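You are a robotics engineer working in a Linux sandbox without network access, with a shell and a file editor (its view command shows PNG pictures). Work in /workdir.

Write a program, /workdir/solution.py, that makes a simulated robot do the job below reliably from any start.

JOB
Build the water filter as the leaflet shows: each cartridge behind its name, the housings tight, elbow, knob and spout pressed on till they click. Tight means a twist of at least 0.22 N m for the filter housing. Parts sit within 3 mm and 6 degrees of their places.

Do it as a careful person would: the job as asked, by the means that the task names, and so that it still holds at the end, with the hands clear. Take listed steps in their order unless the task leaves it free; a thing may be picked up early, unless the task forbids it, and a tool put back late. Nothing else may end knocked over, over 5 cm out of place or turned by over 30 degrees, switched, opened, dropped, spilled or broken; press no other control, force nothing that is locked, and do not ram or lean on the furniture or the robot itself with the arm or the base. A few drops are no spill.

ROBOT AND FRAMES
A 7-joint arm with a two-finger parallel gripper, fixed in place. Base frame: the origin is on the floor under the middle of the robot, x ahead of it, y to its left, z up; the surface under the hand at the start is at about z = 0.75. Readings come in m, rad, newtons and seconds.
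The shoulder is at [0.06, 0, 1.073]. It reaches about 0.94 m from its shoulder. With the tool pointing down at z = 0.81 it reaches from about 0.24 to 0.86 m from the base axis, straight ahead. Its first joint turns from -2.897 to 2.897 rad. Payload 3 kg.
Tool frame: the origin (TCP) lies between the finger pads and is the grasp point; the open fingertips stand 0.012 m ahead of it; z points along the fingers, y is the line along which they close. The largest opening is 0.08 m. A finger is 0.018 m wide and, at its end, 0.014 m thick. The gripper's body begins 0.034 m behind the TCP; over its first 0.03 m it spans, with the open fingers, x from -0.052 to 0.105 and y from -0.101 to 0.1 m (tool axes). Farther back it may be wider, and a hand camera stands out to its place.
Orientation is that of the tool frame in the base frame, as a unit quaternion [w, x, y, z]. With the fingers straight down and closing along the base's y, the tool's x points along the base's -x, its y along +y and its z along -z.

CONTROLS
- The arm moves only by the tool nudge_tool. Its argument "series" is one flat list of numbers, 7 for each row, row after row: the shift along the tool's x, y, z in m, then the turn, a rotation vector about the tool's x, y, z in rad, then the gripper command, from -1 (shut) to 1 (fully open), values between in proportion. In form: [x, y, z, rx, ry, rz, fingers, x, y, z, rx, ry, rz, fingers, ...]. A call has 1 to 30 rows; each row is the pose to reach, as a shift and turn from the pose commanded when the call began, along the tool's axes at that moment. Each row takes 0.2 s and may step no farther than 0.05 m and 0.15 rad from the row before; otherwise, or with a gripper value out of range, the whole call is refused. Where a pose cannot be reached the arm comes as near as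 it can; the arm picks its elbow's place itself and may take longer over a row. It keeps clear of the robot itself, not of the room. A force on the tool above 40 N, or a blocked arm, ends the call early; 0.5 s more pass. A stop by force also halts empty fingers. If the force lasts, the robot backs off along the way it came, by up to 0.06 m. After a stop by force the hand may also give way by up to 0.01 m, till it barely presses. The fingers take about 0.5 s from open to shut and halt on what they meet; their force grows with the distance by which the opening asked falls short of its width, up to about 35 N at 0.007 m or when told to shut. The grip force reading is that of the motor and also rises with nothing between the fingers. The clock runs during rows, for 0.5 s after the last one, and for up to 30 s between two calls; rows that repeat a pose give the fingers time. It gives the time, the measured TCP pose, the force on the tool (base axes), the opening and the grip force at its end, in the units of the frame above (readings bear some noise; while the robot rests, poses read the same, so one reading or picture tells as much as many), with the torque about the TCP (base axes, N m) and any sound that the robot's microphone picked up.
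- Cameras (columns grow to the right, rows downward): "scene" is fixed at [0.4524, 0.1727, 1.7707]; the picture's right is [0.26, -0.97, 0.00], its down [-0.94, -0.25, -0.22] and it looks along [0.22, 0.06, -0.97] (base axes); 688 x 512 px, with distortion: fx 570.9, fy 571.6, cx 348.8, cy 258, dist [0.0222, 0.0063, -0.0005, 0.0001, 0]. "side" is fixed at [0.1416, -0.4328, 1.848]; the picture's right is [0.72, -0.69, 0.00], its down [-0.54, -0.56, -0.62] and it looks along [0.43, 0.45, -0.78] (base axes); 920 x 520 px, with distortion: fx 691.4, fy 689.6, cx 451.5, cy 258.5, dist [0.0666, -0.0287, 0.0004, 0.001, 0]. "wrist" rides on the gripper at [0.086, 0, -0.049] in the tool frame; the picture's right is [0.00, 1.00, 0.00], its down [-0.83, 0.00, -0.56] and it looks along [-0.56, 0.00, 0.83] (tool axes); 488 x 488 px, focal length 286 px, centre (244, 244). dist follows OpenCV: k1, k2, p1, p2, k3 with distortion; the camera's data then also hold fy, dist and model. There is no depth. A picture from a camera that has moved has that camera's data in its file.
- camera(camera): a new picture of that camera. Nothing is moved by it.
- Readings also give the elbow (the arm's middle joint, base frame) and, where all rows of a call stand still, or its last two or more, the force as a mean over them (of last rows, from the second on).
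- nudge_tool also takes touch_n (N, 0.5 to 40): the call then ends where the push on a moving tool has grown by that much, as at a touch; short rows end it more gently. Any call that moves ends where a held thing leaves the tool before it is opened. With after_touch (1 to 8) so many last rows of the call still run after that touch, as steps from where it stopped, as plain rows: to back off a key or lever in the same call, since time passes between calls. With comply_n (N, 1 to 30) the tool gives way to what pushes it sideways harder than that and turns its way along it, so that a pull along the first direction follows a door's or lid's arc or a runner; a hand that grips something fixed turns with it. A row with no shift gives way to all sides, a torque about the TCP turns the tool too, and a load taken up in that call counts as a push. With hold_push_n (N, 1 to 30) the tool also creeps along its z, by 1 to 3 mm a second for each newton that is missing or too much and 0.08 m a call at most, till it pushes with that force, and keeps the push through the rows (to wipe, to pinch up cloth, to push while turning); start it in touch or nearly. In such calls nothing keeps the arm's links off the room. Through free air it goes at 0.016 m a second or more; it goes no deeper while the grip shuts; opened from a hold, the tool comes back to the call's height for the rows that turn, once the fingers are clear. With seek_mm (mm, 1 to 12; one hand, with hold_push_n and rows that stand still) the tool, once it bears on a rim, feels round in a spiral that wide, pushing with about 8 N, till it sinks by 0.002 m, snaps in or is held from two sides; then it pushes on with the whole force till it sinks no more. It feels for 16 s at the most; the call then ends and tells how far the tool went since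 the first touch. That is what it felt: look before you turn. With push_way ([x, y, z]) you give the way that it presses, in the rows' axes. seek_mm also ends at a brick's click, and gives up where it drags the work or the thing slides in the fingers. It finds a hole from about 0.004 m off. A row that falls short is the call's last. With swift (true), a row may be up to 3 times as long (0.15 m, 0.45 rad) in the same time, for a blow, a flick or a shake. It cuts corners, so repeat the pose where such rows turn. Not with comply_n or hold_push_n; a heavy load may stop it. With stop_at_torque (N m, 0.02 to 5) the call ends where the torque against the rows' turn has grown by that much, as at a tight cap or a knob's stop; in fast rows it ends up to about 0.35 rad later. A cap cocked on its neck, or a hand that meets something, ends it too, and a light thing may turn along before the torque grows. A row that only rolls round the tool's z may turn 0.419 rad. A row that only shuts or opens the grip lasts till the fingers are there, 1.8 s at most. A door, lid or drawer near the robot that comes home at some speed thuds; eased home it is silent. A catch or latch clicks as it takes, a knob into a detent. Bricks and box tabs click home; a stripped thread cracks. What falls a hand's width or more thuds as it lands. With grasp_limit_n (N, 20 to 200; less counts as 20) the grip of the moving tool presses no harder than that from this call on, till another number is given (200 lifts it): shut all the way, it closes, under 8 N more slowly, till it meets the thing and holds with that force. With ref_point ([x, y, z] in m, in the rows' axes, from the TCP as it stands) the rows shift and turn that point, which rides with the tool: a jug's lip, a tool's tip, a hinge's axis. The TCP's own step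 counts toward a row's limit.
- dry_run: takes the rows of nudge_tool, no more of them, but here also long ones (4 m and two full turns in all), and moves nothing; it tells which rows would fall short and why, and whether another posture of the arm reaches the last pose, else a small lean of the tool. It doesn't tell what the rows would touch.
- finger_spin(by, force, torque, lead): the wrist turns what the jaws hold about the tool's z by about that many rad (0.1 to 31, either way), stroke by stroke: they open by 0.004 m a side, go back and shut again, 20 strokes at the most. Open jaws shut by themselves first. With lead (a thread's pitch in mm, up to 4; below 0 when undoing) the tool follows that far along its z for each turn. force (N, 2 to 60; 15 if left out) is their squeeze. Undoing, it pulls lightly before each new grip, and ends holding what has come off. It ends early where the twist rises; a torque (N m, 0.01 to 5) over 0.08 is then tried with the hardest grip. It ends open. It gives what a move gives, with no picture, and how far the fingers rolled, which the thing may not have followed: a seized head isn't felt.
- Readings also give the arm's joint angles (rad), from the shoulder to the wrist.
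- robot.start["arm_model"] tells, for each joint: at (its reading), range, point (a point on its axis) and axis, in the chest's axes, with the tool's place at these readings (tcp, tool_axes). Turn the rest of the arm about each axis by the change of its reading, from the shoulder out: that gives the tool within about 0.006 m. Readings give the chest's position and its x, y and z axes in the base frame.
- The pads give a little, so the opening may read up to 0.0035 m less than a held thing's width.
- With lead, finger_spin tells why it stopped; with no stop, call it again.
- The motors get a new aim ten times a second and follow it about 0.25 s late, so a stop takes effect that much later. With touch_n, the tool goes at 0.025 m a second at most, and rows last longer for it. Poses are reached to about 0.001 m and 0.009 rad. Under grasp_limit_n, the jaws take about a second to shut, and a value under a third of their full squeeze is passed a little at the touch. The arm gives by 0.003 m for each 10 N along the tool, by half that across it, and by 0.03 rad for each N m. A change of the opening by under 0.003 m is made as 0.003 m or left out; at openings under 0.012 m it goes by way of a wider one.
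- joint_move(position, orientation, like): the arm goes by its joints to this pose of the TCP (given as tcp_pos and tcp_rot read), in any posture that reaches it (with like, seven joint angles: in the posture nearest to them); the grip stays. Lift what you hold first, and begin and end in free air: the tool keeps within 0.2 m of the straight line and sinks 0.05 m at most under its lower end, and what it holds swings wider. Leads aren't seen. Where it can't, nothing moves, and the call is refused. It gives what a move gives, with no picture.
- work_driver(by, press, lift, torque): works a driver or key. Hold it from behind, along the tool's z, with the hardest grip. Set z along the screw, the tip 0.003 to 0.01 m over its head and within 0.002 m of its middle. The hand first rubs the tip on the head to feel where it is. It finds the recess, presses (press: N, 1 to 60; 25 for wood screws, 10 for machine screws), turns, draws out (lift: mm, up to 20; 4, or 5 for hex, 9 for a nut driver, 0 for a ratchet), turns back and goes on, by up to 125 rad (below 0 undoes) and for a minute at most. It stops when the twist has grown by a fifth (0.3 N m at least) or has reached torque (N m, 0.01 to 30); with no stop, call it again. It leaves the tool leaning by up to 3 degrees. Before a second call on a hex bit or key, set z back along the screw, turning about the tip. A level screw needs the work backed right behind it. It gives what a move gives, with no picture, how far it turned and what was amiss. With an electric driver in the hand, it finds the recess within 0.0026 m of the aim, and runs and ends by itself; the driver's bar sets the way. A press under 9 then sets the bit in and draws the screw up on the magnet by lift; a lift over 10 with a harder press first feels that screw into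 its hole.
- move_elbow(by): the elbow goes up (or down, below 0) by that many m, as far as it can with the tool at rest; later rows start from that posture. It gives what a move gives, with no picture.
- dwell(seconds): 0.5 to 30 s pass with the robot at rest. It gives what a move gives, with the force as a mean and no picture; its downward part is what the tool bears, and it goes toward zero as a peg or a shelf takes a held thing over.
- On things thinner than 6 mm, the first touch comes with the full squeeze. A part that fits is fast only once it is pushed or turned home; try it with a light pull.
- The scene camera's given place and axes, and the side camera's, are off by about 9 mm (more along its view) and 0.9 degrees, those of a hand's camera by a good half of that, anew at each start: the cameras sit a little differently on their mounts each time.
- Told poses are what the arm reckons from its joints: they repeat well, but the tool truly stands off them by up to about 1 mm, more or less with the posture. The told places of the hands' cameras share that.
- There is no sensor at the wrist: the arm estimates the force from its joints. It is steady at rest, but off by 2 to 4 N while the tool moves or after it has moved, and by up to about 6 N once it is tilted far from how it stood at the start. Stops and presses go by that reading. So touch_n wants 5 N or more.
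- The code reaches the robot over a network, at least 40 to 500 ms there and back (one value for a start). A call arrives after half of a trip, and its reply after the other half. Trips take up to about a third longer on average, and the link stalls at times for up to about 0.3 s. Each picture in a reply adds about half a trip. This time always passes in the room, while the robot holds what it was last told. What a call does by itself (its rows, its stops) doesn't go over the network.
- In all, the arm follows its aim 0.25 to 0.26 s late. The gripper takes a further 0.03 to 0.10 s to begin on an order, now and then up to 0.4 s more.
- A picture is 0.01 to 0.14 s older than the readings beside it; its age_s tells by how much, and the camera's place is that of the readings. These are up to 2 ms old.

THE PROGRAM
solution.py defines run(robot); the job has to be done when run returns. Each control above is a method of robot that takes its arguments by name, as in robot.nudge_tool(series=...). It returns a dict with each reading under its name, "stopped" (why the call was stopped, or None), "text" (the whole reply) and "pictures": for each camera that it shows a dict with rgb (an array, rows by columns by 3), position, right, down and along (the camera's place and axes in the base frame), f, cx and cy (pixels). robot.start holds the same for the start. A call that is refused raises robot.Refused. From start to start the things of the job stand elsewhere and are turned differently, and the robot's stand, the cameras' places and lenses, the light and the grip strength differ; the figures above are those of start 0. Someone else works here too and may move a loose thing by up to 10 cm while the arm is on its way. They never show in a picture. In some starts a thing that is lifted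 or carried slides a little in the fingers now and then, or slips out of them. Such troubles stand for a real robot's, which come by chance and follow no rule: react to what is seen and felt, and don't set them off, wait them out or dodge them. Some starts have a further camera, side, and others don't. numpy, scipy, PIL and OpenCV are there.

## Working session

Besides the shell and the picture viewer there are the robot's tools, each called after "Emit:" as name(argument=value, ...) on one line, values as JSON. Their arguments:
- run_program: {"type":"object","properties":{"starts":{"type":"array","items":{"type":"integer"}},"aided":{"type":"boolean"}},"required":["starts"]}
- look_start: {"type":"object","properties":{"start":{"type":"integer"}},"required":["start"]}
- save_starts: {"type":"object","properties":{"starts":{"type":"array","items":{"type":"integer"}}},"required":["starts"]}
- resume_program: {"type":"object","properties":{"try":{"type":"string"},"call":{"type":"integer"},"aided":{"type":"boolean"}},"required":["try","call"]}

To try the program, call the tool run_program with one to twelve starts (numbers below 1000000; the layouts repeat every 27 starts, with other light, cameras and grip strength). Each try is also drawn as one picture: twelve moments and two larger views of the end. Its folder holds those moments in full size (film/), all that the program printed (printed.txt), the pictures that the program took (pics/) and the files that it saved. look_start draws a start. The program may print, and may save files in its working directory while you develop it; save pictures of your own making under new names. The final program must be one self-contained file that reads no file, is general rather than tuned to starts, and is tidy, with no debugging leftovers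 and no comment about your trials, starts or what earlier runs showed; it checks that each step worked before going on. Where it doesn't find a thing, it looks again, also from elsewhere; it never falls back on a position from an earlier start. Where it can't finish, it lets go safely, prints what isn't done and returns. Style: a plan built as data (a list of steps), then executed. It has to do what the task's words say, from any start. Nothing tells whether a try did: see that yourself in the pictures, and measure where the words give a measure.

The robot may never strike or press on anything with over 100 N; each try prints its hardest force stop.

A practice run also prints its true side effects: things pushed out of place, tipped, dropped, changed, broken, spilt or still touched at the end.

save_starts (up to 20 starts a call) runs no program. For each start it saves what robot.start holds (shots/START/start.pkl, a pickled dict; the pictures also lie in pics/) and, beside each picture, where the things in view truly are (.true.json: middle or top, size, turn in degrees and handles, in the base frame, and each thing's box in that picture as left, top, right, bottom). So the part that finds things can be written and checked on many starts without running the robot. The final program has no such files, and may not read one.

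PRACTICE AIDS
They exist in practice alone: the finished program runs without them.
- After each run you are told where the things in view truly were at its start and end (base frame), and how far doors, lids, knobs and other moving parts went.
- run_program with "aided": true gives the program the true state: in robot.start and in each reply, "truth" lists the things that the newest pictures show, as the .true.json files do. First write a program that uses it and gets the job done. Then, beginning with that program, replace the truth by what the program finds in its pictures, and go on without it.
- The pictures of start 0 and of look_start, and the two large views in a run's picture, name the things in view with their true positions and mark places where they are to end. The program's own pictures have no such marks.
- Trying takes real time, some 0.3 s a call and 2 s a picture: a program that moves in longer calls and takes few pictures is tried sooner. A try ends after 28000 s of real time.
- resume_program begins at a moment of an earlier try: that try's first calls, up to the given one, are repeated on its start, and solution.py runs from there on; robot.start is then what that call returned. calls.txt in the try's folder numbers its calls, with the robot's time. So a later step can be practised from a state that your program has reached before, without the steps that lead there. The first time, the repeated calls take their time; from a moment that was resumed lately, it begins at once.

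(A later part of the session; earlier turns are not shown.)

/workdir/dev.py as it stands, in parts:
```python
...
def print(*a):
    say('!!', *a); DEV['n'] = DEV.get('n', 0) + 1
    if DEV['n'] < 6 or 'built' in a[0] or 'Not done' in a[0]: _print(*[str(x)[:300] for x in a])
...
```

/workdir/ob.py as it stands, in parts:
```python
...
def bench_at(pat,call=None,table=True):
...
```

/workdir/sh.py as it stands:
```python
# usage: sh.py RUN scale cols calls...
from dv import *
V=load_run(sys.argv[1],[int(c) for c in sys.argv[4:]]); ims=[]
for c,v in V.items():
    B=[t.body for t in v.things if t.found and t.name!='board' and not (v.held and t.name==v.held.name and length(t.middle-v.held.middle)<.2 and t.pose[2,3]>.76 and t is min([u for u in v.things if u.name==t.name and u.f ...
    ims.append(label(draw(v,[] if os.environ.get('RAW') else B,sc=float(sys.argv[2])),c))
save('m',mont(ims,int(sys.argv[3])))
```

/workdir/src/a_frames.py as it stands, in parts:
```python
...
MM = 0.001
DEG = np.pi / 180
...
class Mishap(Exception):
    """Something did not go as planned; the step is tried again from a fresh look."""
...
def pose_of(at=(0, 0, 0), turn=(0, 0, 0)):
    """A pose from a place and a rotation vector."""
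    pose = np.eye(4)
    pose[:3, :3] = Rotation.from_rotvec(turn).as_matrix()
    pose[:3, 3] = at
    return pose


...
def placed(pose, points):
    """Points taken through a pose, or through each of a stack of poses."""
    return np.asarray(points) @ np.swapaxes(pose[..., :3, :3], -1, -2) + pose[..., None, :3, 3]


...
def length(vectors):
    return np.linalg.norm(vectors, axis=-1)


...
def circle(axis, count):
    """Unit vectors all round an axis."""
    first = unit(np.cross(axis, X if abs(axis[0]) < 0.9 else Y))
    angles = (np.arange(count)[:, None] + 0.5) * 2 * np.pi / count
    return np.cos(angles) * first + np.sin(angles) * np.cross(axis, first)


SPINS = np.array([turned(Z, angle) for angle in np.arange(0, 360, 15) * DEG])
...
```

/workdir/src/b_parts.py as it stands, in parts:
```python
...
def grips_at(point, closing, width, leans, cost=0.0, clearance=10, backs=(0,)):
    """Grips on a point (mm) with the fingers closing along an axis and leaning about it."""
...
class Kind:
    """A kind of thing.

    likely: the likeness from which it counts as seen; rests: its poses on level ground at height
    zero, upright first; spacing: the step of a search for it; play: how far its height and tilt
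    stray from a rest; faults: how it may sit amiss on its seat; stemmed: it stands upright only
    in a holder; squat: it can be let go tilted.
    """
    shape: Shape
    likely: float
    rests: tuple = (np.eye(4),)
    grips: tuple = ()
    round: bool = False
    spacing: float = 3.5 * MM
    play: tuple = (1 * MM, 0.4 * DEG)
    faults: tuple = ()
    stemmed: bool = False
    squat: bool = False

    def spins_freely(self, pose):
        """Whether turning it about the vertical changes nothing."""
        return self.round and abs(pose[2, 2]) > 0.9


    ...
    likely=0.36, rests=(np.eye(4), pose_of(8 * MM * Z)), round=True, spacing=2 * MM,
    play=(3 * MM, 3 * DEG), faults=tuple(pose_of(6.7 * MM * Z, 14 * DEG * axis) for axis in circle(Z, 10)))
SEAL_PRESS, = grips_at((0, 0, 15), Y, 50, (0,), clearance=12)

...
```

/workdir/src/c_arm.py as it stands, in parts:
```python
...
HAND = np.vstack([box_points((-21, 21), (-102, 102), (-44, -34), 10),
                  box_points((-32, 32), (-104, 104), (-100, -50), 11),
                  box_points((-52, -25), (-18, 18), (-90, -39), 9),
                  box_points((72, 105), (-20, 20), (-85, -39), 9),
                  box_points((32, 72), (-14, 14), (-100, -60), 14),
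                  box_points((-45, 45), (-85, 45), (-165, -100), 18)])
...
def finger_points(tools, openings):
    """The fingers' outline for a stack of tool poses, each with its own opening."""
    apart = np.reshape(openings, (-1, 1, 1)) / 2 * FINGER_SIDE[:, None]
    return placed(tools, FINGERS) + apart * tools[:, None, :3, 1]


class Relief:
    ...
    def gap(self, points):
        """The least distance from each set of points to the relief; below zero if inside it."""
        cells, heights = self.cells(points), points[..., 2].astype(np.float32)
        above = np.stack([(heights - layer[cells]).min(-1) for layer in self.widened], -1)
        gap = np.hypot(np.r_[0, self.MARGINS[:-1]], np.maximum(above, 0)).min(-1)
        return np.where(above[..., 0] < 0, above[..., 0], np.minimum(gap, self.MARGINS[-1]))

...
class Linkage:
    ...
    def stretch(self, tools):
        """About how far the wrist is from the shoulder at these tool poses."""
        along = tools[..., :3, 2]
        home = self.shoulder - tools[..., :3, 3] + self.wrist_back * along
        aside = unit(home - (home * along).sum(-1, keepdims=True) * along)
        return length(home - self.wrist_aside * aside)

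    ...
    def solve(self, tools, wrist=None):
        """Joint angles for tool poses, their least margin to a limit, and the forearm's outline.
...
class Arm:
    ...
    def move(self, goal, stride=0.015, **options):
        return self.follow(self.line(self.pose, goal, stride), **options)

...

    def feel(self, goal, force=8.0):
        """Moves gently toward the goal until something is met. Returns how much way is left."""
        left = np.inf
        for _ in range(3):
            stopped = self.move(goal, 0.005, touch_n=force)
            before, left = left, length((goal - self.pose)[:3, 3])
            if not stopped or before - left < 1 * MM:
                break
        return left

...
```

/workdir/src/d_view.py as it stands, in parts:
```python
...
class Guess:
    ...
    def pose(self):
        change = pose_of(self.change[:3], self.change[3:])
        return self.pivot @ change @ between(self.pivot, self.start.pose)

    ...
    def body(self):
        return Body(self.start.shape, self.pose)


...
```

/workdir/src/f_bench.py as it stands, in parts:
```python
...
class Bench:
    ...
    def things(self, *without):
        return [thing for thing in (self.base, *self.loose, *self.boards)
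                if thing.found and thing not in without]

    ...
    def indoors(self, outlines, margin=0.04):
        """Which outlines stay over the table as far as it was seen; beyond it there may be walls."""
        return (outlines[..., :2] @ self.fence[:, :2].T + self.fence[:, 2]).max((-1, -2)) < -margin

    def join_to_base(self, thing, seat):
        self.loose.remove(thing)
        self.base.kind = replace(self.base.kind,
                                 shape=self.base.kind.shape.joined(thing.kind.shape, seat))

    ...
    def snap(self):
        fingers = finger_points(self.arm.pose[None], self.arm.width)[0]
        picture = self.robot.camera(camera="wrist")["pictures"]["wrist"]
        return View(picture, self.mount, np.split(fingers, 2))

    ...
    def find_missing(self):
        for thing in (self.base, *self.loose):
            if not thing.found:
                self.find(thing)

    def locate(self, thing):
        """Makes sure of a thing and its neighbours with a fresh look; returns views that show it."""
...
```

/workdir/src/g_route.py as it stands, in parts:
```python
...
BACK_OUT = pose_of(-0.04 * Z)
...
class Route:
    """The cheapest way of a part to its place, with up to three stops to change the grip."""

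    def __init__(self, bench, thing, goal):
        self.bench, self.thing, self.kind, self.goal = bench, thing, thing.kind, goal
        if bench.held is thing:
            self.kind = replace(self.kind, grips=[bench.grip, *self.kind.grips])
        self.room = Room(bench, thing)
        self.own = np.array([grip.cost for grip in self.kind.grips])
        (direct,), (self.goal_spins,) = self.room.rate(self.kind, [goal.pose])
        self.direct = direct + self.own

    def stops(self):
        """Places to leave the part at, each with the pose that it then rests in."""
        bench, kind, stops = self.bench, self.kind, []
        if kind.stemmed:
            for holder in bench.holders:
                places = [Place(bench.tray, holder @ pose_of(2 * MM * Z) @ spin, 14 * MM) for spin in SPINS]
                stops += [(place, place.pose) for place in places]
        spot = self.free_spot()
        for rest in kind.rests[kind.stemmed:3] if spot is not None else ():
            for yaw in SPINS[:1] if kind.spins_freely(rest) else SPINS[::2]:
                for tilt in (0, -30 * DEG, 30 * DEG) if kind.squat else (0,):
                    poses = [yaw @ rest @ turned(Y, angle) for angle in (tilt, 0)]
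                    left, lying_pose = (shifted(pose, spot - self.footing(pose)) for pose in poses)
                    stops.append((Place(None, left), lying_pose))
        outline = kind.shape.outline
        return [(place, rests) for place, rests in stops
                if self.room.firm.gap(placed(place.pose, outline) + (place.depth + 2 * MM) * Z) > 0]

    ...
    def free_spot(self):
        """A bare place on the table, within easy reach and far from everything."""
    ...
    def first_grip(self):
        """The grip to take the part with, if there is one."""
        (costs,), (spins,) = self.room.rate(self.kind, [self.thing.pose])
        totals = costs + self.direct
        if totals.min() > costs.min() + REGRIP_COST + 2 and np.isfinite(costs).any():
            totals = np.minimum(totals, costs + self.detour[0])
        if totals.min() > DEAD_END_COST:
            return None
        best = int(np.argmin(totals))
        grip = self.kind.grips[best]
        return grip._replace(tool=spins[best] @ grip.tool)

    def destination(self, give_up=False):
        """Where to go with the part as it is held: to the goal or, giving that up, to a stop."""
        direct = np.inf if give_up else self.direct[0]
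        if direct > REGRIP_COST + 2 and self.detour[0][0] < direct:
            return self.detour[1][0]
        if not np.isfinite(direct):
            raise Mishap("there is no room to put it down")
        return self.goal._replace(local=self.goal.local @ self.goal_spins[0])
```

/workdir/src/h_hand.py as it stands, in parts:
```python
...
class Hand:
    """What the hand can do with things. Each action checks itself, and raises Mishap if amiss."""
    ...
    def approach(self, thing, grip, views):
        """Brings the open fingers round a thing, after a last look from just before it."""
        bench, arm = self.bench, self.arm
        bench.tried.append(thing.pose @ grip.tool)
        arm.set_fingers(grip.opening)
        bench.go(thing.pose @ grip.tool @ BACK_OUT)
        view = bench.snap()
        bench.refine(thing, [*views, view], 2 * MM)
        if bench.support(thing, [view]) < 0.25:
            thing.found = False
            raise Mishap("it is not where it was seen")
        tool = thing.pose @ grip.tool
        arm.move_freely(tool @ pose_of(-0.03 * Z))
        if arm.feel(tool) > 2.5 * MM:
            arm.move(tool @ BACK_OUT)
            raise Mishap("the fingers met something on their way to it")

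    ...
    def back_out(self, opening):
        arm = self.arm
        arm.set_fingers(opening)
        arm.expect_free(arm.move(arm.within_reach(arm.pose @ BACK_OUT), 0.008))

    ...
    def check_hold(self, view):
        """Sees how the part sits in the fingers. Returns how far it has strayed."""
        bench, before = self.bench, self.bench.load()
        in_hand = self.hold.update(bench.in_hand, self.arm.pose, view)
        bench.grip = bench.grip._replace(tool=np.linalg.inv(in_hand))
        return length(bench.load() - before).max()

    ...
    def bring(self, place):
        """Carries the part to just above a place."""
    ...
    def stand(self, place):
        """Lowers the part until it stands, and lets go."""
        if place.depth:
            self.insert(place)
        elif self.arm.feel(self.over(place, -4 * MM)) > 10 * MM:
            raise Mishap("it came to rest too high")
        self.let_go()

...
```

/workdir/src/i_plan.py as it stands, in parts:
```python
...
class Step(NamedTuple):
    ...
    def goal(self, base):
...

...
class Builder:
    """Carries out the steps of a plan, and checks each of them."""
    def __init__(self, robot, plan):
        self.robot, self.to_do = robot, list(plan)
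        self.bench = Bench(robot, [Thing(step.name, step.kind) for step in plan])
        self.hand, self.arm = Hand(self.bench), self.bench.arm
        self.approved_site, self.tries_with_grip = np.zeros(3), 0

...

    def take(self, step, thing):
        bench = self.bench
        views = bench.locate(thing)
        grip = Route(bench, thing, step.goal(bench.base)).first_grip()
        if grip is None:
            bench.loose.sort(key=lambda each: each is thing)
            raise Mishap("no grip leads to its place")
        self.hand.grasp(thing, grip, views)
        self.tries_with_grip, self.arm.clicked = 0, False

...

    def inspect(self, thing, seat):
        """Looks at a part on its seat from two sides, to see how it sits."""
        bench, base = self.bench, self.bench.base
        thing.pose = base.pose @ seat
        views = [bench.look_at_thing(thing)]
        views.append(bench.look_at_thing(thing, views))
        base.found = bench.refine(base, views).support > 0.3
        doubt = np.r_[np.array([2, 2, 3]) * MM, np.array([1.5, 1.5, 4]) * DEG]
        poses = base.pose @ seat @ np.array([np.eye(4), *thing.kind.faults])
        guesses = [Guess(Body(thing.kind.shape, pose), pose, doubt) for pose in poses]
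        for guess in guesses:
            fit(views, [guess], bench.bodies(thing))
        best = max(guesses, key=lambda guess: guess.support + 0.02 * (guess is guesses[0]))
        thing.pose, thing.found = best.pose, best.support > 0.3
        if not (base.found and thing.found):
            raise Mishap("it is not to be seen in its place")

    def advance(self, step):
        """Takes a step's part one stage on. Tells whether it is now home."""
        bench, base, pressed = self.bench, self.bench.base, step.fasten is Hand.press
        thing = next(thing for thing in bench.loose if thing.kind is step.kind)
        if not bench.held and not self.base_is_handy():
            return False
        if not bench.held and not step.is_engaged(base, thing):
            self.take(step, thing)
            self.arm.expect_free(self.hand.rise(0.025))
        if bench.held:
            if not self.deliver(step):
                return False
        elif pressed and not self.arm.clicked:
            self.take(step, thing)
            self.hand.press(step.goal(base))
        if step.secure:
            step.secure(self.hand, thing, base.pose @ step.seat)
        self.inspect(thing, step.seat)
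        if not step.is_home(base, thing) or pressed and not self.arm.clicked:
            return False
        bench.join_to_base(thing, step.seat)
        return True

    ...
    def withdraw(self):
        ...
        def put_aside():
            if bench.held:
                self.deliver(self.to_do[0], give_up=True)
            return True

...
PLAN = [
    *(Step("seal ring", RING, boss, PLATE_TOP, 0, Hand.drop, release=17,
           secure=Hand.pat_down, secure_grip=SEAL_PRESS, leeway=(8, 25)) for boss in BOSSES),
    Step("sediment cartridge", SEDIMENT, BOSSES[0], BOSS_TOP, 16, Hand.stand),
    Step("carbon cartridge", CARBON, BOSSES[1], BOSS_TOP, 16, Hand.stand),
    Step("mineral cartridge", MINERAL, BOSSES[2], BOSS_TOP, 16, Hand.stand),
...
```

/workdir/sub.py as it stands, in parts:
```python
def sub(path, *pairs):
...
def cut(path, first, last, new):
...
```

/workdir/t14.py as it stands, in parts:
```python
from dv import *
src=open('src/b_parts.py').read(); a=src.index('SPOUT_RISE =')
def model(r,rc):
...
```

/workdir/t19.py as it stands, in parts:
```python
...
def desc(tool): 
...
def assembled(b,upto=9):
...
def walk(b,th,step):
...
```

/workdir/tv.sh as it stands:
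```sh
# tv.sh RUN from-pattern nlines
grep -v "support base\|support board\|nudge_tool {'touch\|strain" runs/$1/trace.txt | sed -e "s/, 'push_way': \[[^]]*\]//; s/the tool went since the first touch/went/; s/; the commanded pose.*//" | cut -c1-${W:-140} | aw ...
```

```bash
cd /workdir; grep -n -B6 -A4 "40 N\|above 40\|force stop" runs/018_start56/trace.txt | cut -c1-250 | head -40; grep -n -B8 -A6 "40 N\|above 40\|force stop" runs/018_start64/trace.txt | cut -c1-250 | head -70
```

```text
19-[85]   hold [0.0, -0.0, 0.6] [3.5, 4.6, -1.2] sup 0.19 err[0.2, -2.0, -1.7] z0.816 t8
20-[85]   support base 0.54 err[-0.5, 0.8, -0.4]
21-[87]   hold sup 0.24 err[0.1, -1.6, -2.7] z0.797 t6
22-[87]   support base 0.53 err[-0.3, 1.1, -0.1]
23-[101]     nudge_tool {'touch_n': 8.0} z=0.8067 F [3.0, 1.1, 0.3] w 0.0505 stopped in row 3: TOUCH
24-[102]     nudge_tool {'touch_n': 8.0} z=0.7963 F [1.0, 1.4, 0.1] w 0.0505 stopped in row 3: TOUCH
25:[103]     nudge_tool {'touch_n': 8.0} z=0.7947 F [0.2, 0.0, -0.8] w 0.0505 stopped in row 1: the force on the tool passed its limit at 40 N (the readings are from after the stop); the commanded pose is now the measured one
26-[103]   feel left 1.9
27-[109]   inspect seal ring [0.6, -3.0] 13.2 sup [0.68] err[-1.5, 1.5, -2.8] z0.778 t0
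28-[118]     nudge_tool {'touch_n': 8.0} z=0.7948 F [0.5, 1.5, 1.6] w 0.0502 stopped in row 4: TOUCH
29-[125]   inspect seal ring [0.5, -2.4] 13.2 sup [0.7] err[-0.2, 0.7, -2.4] z0.778 t0
45-[179]   support seal ring 0.63 err[-1.3, 0.9, 1.8] z0.766 t0
46-[183]   grasped w=4.8 bias [-0.2, 0.7, -1.2] [0.0, 1.5, 0.4] 0.29
47-[185]   hold sup 0.26 err[0.1, 1.6, -1.8] z0.79 t7
48-[185]   bring to base lean 0.1
49-[189]   hold [-0.0, -0.0, 1.1] [3.9, 0.8, -1.1] sup 0.19 err[-1.1, -0.7, -0.6] z0.813 t6
50-[189]   support base 0.68 err[-0.7, 0.7, 1.0]
51-[192]   hold [0.0, -0.1, 0.6] [0.2, 0.1, -0.2] sup 0.52 err[-0.8, -0.9, -1.2] z0.801 t2
52-[192]   support base 0.66 err[-0.8, 1.1, 0.7]
53:[205]     nudge_tool {'touch_n': 8.0} z=0.7950 F [-0.2, -2.5, 1.0] w 0.0497 stopped in row 4: the force on the tool passed its limit at 40 N (the readings are from after the stop); the commanded pose is now the measured one
54-[206]     nudge_tool {'touch_n': 8.0} z=0.7951 F [-1.1, -1.7, 0.0] w 0.0497 stopped in row 1: TOUCH
55-[206]   feel left 1.7
56-[213]   inspect seal ring [0.8, -1.2] 12.5 sup [0.81] err[-1.6, 1.5, 0.5] z0.778 t0
57:[221]     nudge_tool {'touch_n': 8.0} z=0.8024 F [-0.8, -0.7, -0.6] w 0.0497 stopped in row 4: the force on the tool passed its limit at 40 N (the readings are from after the stop); the commanded pose is now the measured one
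58-[222]     nudge_tool {'touch_n': 8.0} z=0.7950 F [-0.6, -1.3, -2.0] w 0.0497 stopped in row 2: TOUCH
59-[230]   inspect seal ring [1.0, -1.3] 12.7 sup [0.83] err[-0.9, 0.3, -0.5] z0.778 t0
60-[239]     nudge_tool {'touch_n': 8.0} z=0.7946 F [-0.7, -1.0, 0.2] w 0.0499 stopped in row 4: TOUCH
61-[246]     move_elbow {'by': 0.15} z=0.9650 F [-0.1, -1.3, 0.0] w 0.054 out of reach, approached as far as the arm can: row 1
62-[248]   inspect seal ring [0.9, -1.9] 12.0 sup [0.8] err[-0.4, 0.4, -0.3] z0.778 t0
63-[256]     nudge_tool {'touch_n': 8.0} z=0.7949 F [-1.6, -2.8, 1.9] w 0.0499 stopped in row 4: TOUCH
```

```bash
cd /workdir; export OMP_NUM_THREADS=1; sh tv.sh 018_start58 "STEP knob" 30; ls runs/018_start58
```

```text
[463] STEP knob t=1280 cpu 129 rss 345
[466]   stayed knob True 0.83 err[-0.6, -0.7, 0.0] z0.758 t0
[466]   grasp knob w29 lean 20.1
[470]   support knob 0.04 err[-58.6, -27.7, 0.1] z0.758 t0
[470] !! knob: it is not where it was seen
[471]   FIND knob
[477]   spot knob True 2 err[-0.2, -0.5, -0.3] z0.758 t0
[479]   stayed knob True 0.86 err[-0.4, -0.7, 0.0] z0.758 t0
[479] !! knob: no grip leads to its place
[482]   stayed knob True 0.84 err[-0.5, -0.5, 0.1] z0.758 t0
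[482] !! knob: no grip leads to its place
[485]   stayed knob True 0.85 err[-0.1, -0.5, 0.1] z0.758 t0
[485] !! knob: no grip leads to its place
[489]   stayed knob True 0.85 err[-0.5, -0.3, 0.1] z0.758 t0
[489] !! knob: no grip leads to its place
[493]   stayed knob True 0.86 err[-0.5, -0.3, 0.1] z0.758 t0
[493] !! knob: no grip leads to its place
[496]   stayed knob True 0.85 err[-0.2, -0.3, 0.2] z0.758 t0
[496] !! knob: no grip leads to its place
[499]   stayed knob True 0.84 err[-0.4, -0.5, 0.2] z0.758 t0
[499] !! knob: no grip leads to its place
[502]   stayed knob True 0.84 err[-0.4, -0.3, 0.2] z0.758 t0
[502] !! knob: no grip leads to its place
[506]   stayed knob True 0.85 err[-0.3, -0.4, 0.2] z0.758 t0
[506] !! knob: no grip leads to its place
[510]   stayed knob True 0.85 err[-0.4, -0.7, 0.2] z0.758 t0
[510] !! knob: no grip leads to its place
[514]   stayed knob True 0.85 err[-0.3, -0.6, 0.2] z0.758 t0
[514] !! knob: no grip leads to its place
[515] !! Not done: knob, spout
calls.txt
film
film.png
log.pkl
pics
printed.txt
solution.py
states.pkl
trace.txt
```

```bash
cd /workdir; export OMP_NUM_THREADS=1; RAW=1 python sh.py 018_start58 1 3 475 477 479; cat > t30.py <<'EOF'
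from t19 import *
pat,call=sys.argv[1].split(':'); n=int(sys.argv[2]); b,V=bench_at(pat,int(call)); assembled(b,n); th=next(t for t in b.loose if t.kind is PLAN[n].kind); r=Route(b,th,PLAN[n].goal(b.base)); L=b.arm.linkage
print(th.pose, 'spot',r.free_spot(),[ (t.name,t.middle) for t in b.things()])
def why(tool,o):
    tools=tool[None]; st=max(L.stretch(tool),L.stretch(tool@BACK_OUT)); F=finger_points(tools,o); H=placed(tools,HAND); j,m,fa=L.solve(tools); back=BACK_OUT[2,3]*tools[:,None,:3,2]; body=np.concatenate([H,fa],1)
    return f'tilt {np.degrees(np.arccos(-tool[2,2])):.0f} az {np.degrees(np.arctan2(tool[1,2],tool[0,2])):.0f} camz {tool[2,0]:.2f} st {st:.3f} fing {r.room.firm.gap(F)[0]*1000:.1f} hand {r.room.firm.gap(H)[0]*1000:.0f} arm {r.room.firm.gap(fa)[0]*1000:.0f} m {m[0]:.2f} in {b.indoors(body[:, ::7] + back, 0.02)[0]} heap {r.room.heaped.gap(body)[0]*1000:.0f}', min(r.room.firm.gap(F)[0],r.room.firm.gap(H)[0])
out=[]
for k,g in enumerate(th.kind.grips):
  for s in SPINS if th.kind.round else SPINS[:1]:
    t=th.pose@s@g.tool
    if t[2,2]<-.35 and abs(t[2,1])<.3: w=why(t,g.opening); out.append((w[1],k,w[0]))
for o in sorted(out)[::-1][:25]: print(o[1:])
EOF
python t30.py 018_start58:479 10
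```

```text
[[ 1.     0.    -0.002  0.714]
 [ 0.     1.     0.    -0.176]
 [ 0.002 -0.     1.     0.758]
 [ 0.     0.     0.     1.   ]] spot [ 0.38 -0.32  0.75] [('base', array([0.615, 0.14 , 0.774])), ('knob', array([ 0.714, -0.176,  0.768])), ('spout', array([ 0.739, -0.202,  0.843])), ('board', array([0.666, 0.422, 0.753])), ('board', array([ 0.65 , -0.148,  0.754]))]
(65, 'tilt 60 az -90 camz 0.87 st 0.596 fing 1.2 hand -10 arm 2 m 0.79 in True heap -10')
(65, 'tilt 60 az -75 camz 0.87 st 0.555 fing 1.2 hand -10 arm 8 m 0.88 in True heap -10')
(65, 'tilt 60 az -60 camz 0.87 st 0.526 fing 1.1 hand -10 arm 22 m 0.93 in True heap -10')
(64, 'tilt 60 az -90 camz 0.87 st 0.596 fing 0.2 hand -11 arm 4 m 0.79 in True heap -11')
(64, 'tilt 60 az -75 camz 0.87 st 0.556 fing 0.2 hand -11 arm 8 m 0.87 in True heap -11')
(63, 'tilt 60 az -90 camz 0.87 st 0.596 fing -1.1 hand -13 arm 4 m 0.79 in True heap -13')
(63, 'tilt 60 az -75 camz 0.87 st 0.557 fing -1.1 hand -13 arm 14 m 0.87 in True heap -13')
(35, 'tilt 40 az -90 camz -0.64 st 0.583 fing 2.4 hand -20 arm 22 m -0.14 in True heap -20')
(35, 'tilt 40 az -75 camz -0.64 st 0.554 fing 2.4 hand -20 arm 22 m -0.10 in True heap -20')
(35, 'tilt 40 az -60 camz -0.64 st 0.531 fing 2.0 hand -20 arm 22 m -0.08 in True heap -20')
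(34, 'tilt 40 az -90 camz -0.64 st 0.584 fing 0.9 hand -21 arm 22 m -0.14 in True heap -21')
(34, 'tilt 40 az -75 camz -0.64 st 0.555 fing 0.9 hand -21 arm 22 m -0.10 in True heap -21')
(33, 'tilt 40 az -90 camz -0.64 st 0.584 fing -1.0 hand -23 arm 22 m -0.14 in True heap -23')
(33, 'tilt 40 az -75 camz -0.64 st 0.556 fing -1.1 hand -23 arm 22 m -0.10 in True heap -23')
(64, 'tilt 60 az -60 camz 0.87 st 0.527 fing 0.1 hand -37 arm 22 m 0.93 in True heap -36')
(32, 'tilt 50 az -90 camz -0.77 st 0.588 fing 1.7 hand -39 arm 22 m -0.27 in True heap -39')
(32, 'tilt 50 az -75 camz -0.77 st 0.553 fing 1.6 hand -39 arm 22 m -0.28 in True heap -39')
(32, 'tilt 50 az -60 camz -0.77 st 0.527 fing 1.6 hand -39 arm 22 m -0.23 in True heap -39')
(31, 'tilt 50 az -90 camz -0.77 st 0.588 fing 0.4 hand -40 arm 22 m -0.27 in True heap -40')
(31, 'tilt 50 az -75 camz -0.77 st 0.554 fing 0.4 hand -40 arm 22 m -0.28 in True heap -40')
(30, 'tilt 50 az -90 camz -0.77 st 0.589 fing -1.2 hand -42 arm 22 m -0.27 in True heap -42')
(30, 'tilt 50 az -75 camz -0.77 st 0.555 fing -1.3 hand -42 arm 22 m -0.28 in True heap -42')
(29, 'tilt 60 az -90 camz -0.87 st 0.596 fing 1.2 hand -56 arm 2 m -0.20 in True heap -56')
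(29, 'tilt 60 az -75 camz -0.87 st 0.555 fing 1.2 hand -56 arm 8 m -0.15 in True heap -56')
(29, 'tilt 60 az -60 camz -0.87 st 0.526 fing 1.1 hand -56 arm 22 m -0.06 in True heap -56')
```

View /workdir/viz/m.png

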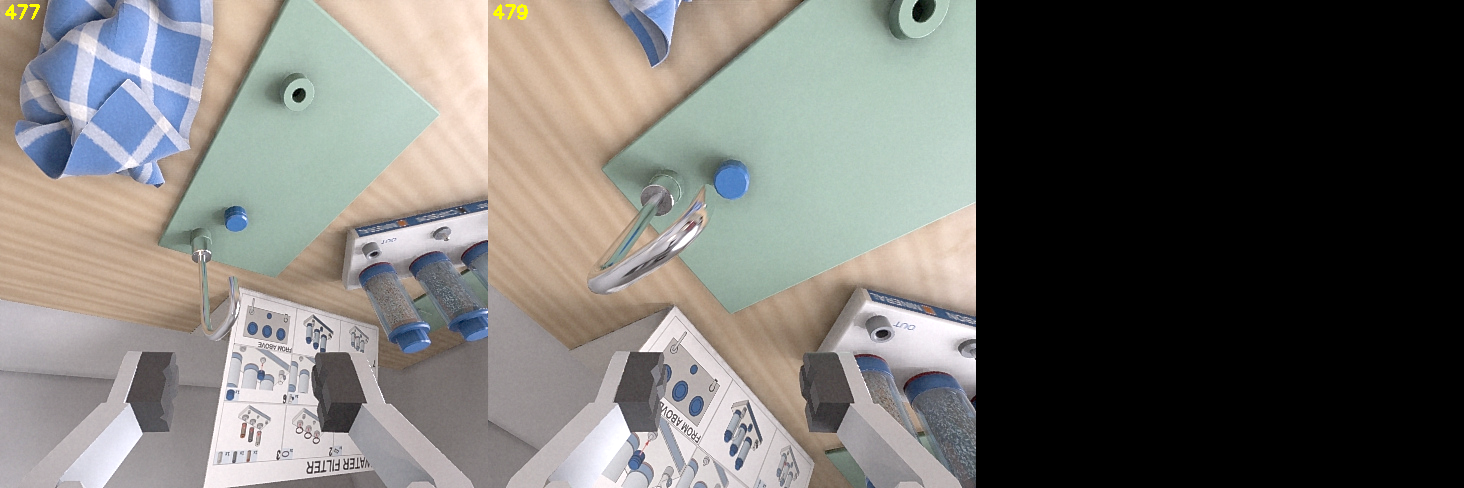

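```bash
cd /workdir; export OMP_NUM_THREADS=1; cp -r src src_018; cat > e1.py <<'EOF'
from sub import *
sub('b_parts.py',
("""    stray from a rest; faults: how it may sit amiss on its seat; stemmed: it stands upright only
    in a holder; squat: it can be let go tilted.
""","""    stray from a rest; faults: how it may sit amiss on its seat; rise: how far it may stand above
    those poses or its seat; stemmed: it stands upright only in a holder; squat: it can be let go
    tilted.
"""),
("    faults: tuple = ()\n","    faults: tuple = ()\n    rise: float = 3 * MM\n"),
("""    play=(3 * MM, 3 * DEG), faults=tuple(pose_of(6.7 * MM * Z, 14 * DEG * axis) for axis in circle(Z, 10)))
SEAL_PRESS, = grips_at((0, 0, 15), Y, 50, (0,), clearance=12)""",
"""    play=(3 * MM, 3 * DEG), rise=0.7 * MM,
    faults=tuple(pose_of(6.7 * MM * Z, 14 * DEG * axis) for axis in circle(Z, 10)))
SEAL_PRESS, = grips_at((0, 0, 15.5), Y, 50, (0,), clearance=12)"""))
sub('c_arm.py',
("def feel(self, goal, force=8.0):","def feel(self, goal, force=8.0, stride=0.004):"),
("stopped = self.move(goal, 0.005, touch_n=force)","stopped = self.move(goal, stride, touch_n=force)"))
sub('h_hand.py',
("""        arm.feel(tool)
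        self.back_out(SEAL""","""        arm.feel(tool, stride=0.0015)
        self.back_out(SEAL"""))
sub('g_route.py',
('''    """The cheapest way of a part to its place, with up to three stops to change the grip."""

    def __init__(self, bench, thing, goal):
        self.bench, self.thing, self.kind, self.goal = bench, thing, thing.kind, goal
''','''    """The cheapest way of a part to its place, with up to three stops to change the grip.

    With `via_stop` it does not go there directly. No stop lies near a thing to `spare`."""

    def __init__(self, bench, thing, goal, via_stop=False, spare=None):
        self.bench, self.thing, self.kind, self.goal = bench, thing, thing.kind, goal
        self.via_stop, self.spare = via_stop, spare
'''),
("""        outline = kind.shape.outline
        return [(place""","""        if self.spare:
            stops = [stop for stop in stops if length(stop[1][:3, 3] - self.spare.middle) > 0.1]
        outline = kind.shape.outline
        return [(place"""),
("        totals = costs + self.direct\n","        totals = costs + (np.inf if self.via_stop else self.direct)\n"),
('''    def destination(self, give_up=False):
        """Where to go with the part as it is held: to the goal or, giving that up, to a stop."""
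        direct = np.inf if give_up else self.direct[0]
''','''    def destination(self):
        """Where to go with the part as it is held: to the goal or to a stop."""
        direct = np.inf if self.via_stop else self.direct[0]
'''))
cut('i_plan.py','    def take(self','    def inspect(self','''    def route(self, thing, via_stop=False):
        """The way of a part. One that is not yet due only goes aside, away from the one that is."""
        due = self.part_for(self.to_do[0])
        goal = next(step for step in self.to_do if step.kind is thing.kind).goal(self.bench.base)
        if thing is due:
            return Route(self.bench, thing, goal, via_stop)
        return Route(self.bench, thing, goal, via_stop=True, spare=due)

    def part_for(self, step):
        return next(thing for thing in self.bench.loose if thing.kind is step.kind)

    def take(self, thing):
        """Grasps a part, if there is a grip that leads on."""
        views = self.bench.locate(thing)
        grip = self.route(thing).first_grip()
        if grip is not None:
            self.hand.grasp(thing, grip, views)
            self.tries_with_grip, self.arm.clicked = 0, False
        return grip is not None

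    def take_or_make_room(self, thing):
        """Grasps a part. If it is hemmed in, its like go first; then a neighbour is taken away."""
        if self.take(thing):
            return

        def leeway(other):
            offsets = other.outline - thing.middle
            return (length(offsets[:, :2]) - 0.6 * offsets[:, 2]).min()

        if thing in self.hemmed_in:
            for other in sorted(self.bench.loose, key=leeway):
                if other is not thing and leeway(other) < 0.04 and self.take(other):
                    return
        self.hemmed_in.add(thing)
        self.bench.loose.sort(key=lambda each: each is thing)
        raise Mishap("no grip leads to its place")

    def deliver(self, via_stop=False):
        """Takes the held part to its place and tells so, or else to a stop on the way."""
        bench, hand, thing = self.bench, self.hand, self.bench.held
        self.tries_with_grip += 1
        hand.check_hold(bench.snap())
        bench.find_missing()
        route = self.route(thing, via_stop or self.tries_with_grip % 4 == 0)
        place = route.destination()
        hand.bring(place)
        if place.carrier is not bench.base:
            hand.stand(place)
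            return False
        self.to_do[0].fasten(hand, place)
        thing.pose = route.goal.pose
        return True

''')
sub('i_plan.py',
("self.approved_site, self.tries_with_grip = np.zeros(3), 0","self.approved_site, self.tries_with_grip, self.hemmed_in = np.zeros(3), 0, set()"),
("doubt = np.r_[np.array([2, 2, 3]) * MM, np.array([1.5, 1.5, 4]) * DEG]","doubt = [1.5 * MM, 1.5 * MM, thing.kind.rise, 1.5 * DEG, 1.5 * DEG, 4 * DEG]"),
("guess.support + 0.02 * (guess is guesses[0])","guess.support + 0.01 * (guess is guesses[0])"),
("        thing = next(thing for thing in bench.loose if thing.kind is step.kind)\n","        thing = self.part_for(step)\n"),
("""            self.take(step, thing)
            self.arm.expect_free""","""            self.take_or_make_room(thing)
            self.arm.expect_free"""),
("if not self.deliver(step):","if not self.deliver():"),
("""            self.take(step, thing)
            self.hand.press""","""            if not self.take(thing):
                raise Mishap("there is no grip to press it with")
            self.hand.press"""),
("self.deliver(self.to_do[0], give_up=True)","self.deliver(via_stop=True)"))
EOF
python e1.py; sh mk.sh; cat > t31.py <<'EOF'
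from t19 import *
pat,call=sys.argv[1].split(':'); n=int(sys.argv[2]); b,V=bench_at(pat,int(call)); assembled(b,n)
B=Builder.__new__(Builder); B.bench=b; B.hand=Hand(b); B.arm=b.arm; B.to_do=list(PLAN[n:]); B.hemmed_in=set()
b.locate=lambda t:[]
def grasp(t,g,v):
    b.held,b.grip=t,g; b.arm.pose=t.pose@g.tool; print('grasp',t.name,desc(b.arm.pose))
B.hand.grasp=grasp
for k in range(2):
    try: B.take_or_make_room(B.part_for(B.to_do[0]))
    except Mishap as e: print(e)
p=B.route(b.held).destination(); print(p.carrier and p.carrier.name,p.pose)
b.held.pose=p.pose; b.held=None
for s in PLAN[n:]:
    th=B.part_for(s); print(walk(b,th,s)); b.join_to_base(th,s.seat)
EOF
python t31.py 018_start58:479 10
```

```text
no grip leads to its place
grasp spout l3
board [[ 0.949 -0.316 -0.001  0.554]
 [ 0.316  0.949  0.003 -0.212]
 [-0.    -0.003  1.     0.759]
 [ 0.     0.     0.     1.   ]]
(True, ' <2> [w29 l20 0->l20 goal 3]')
(True, ' <3> [w10 l0 0->l0 goal 3]')
```

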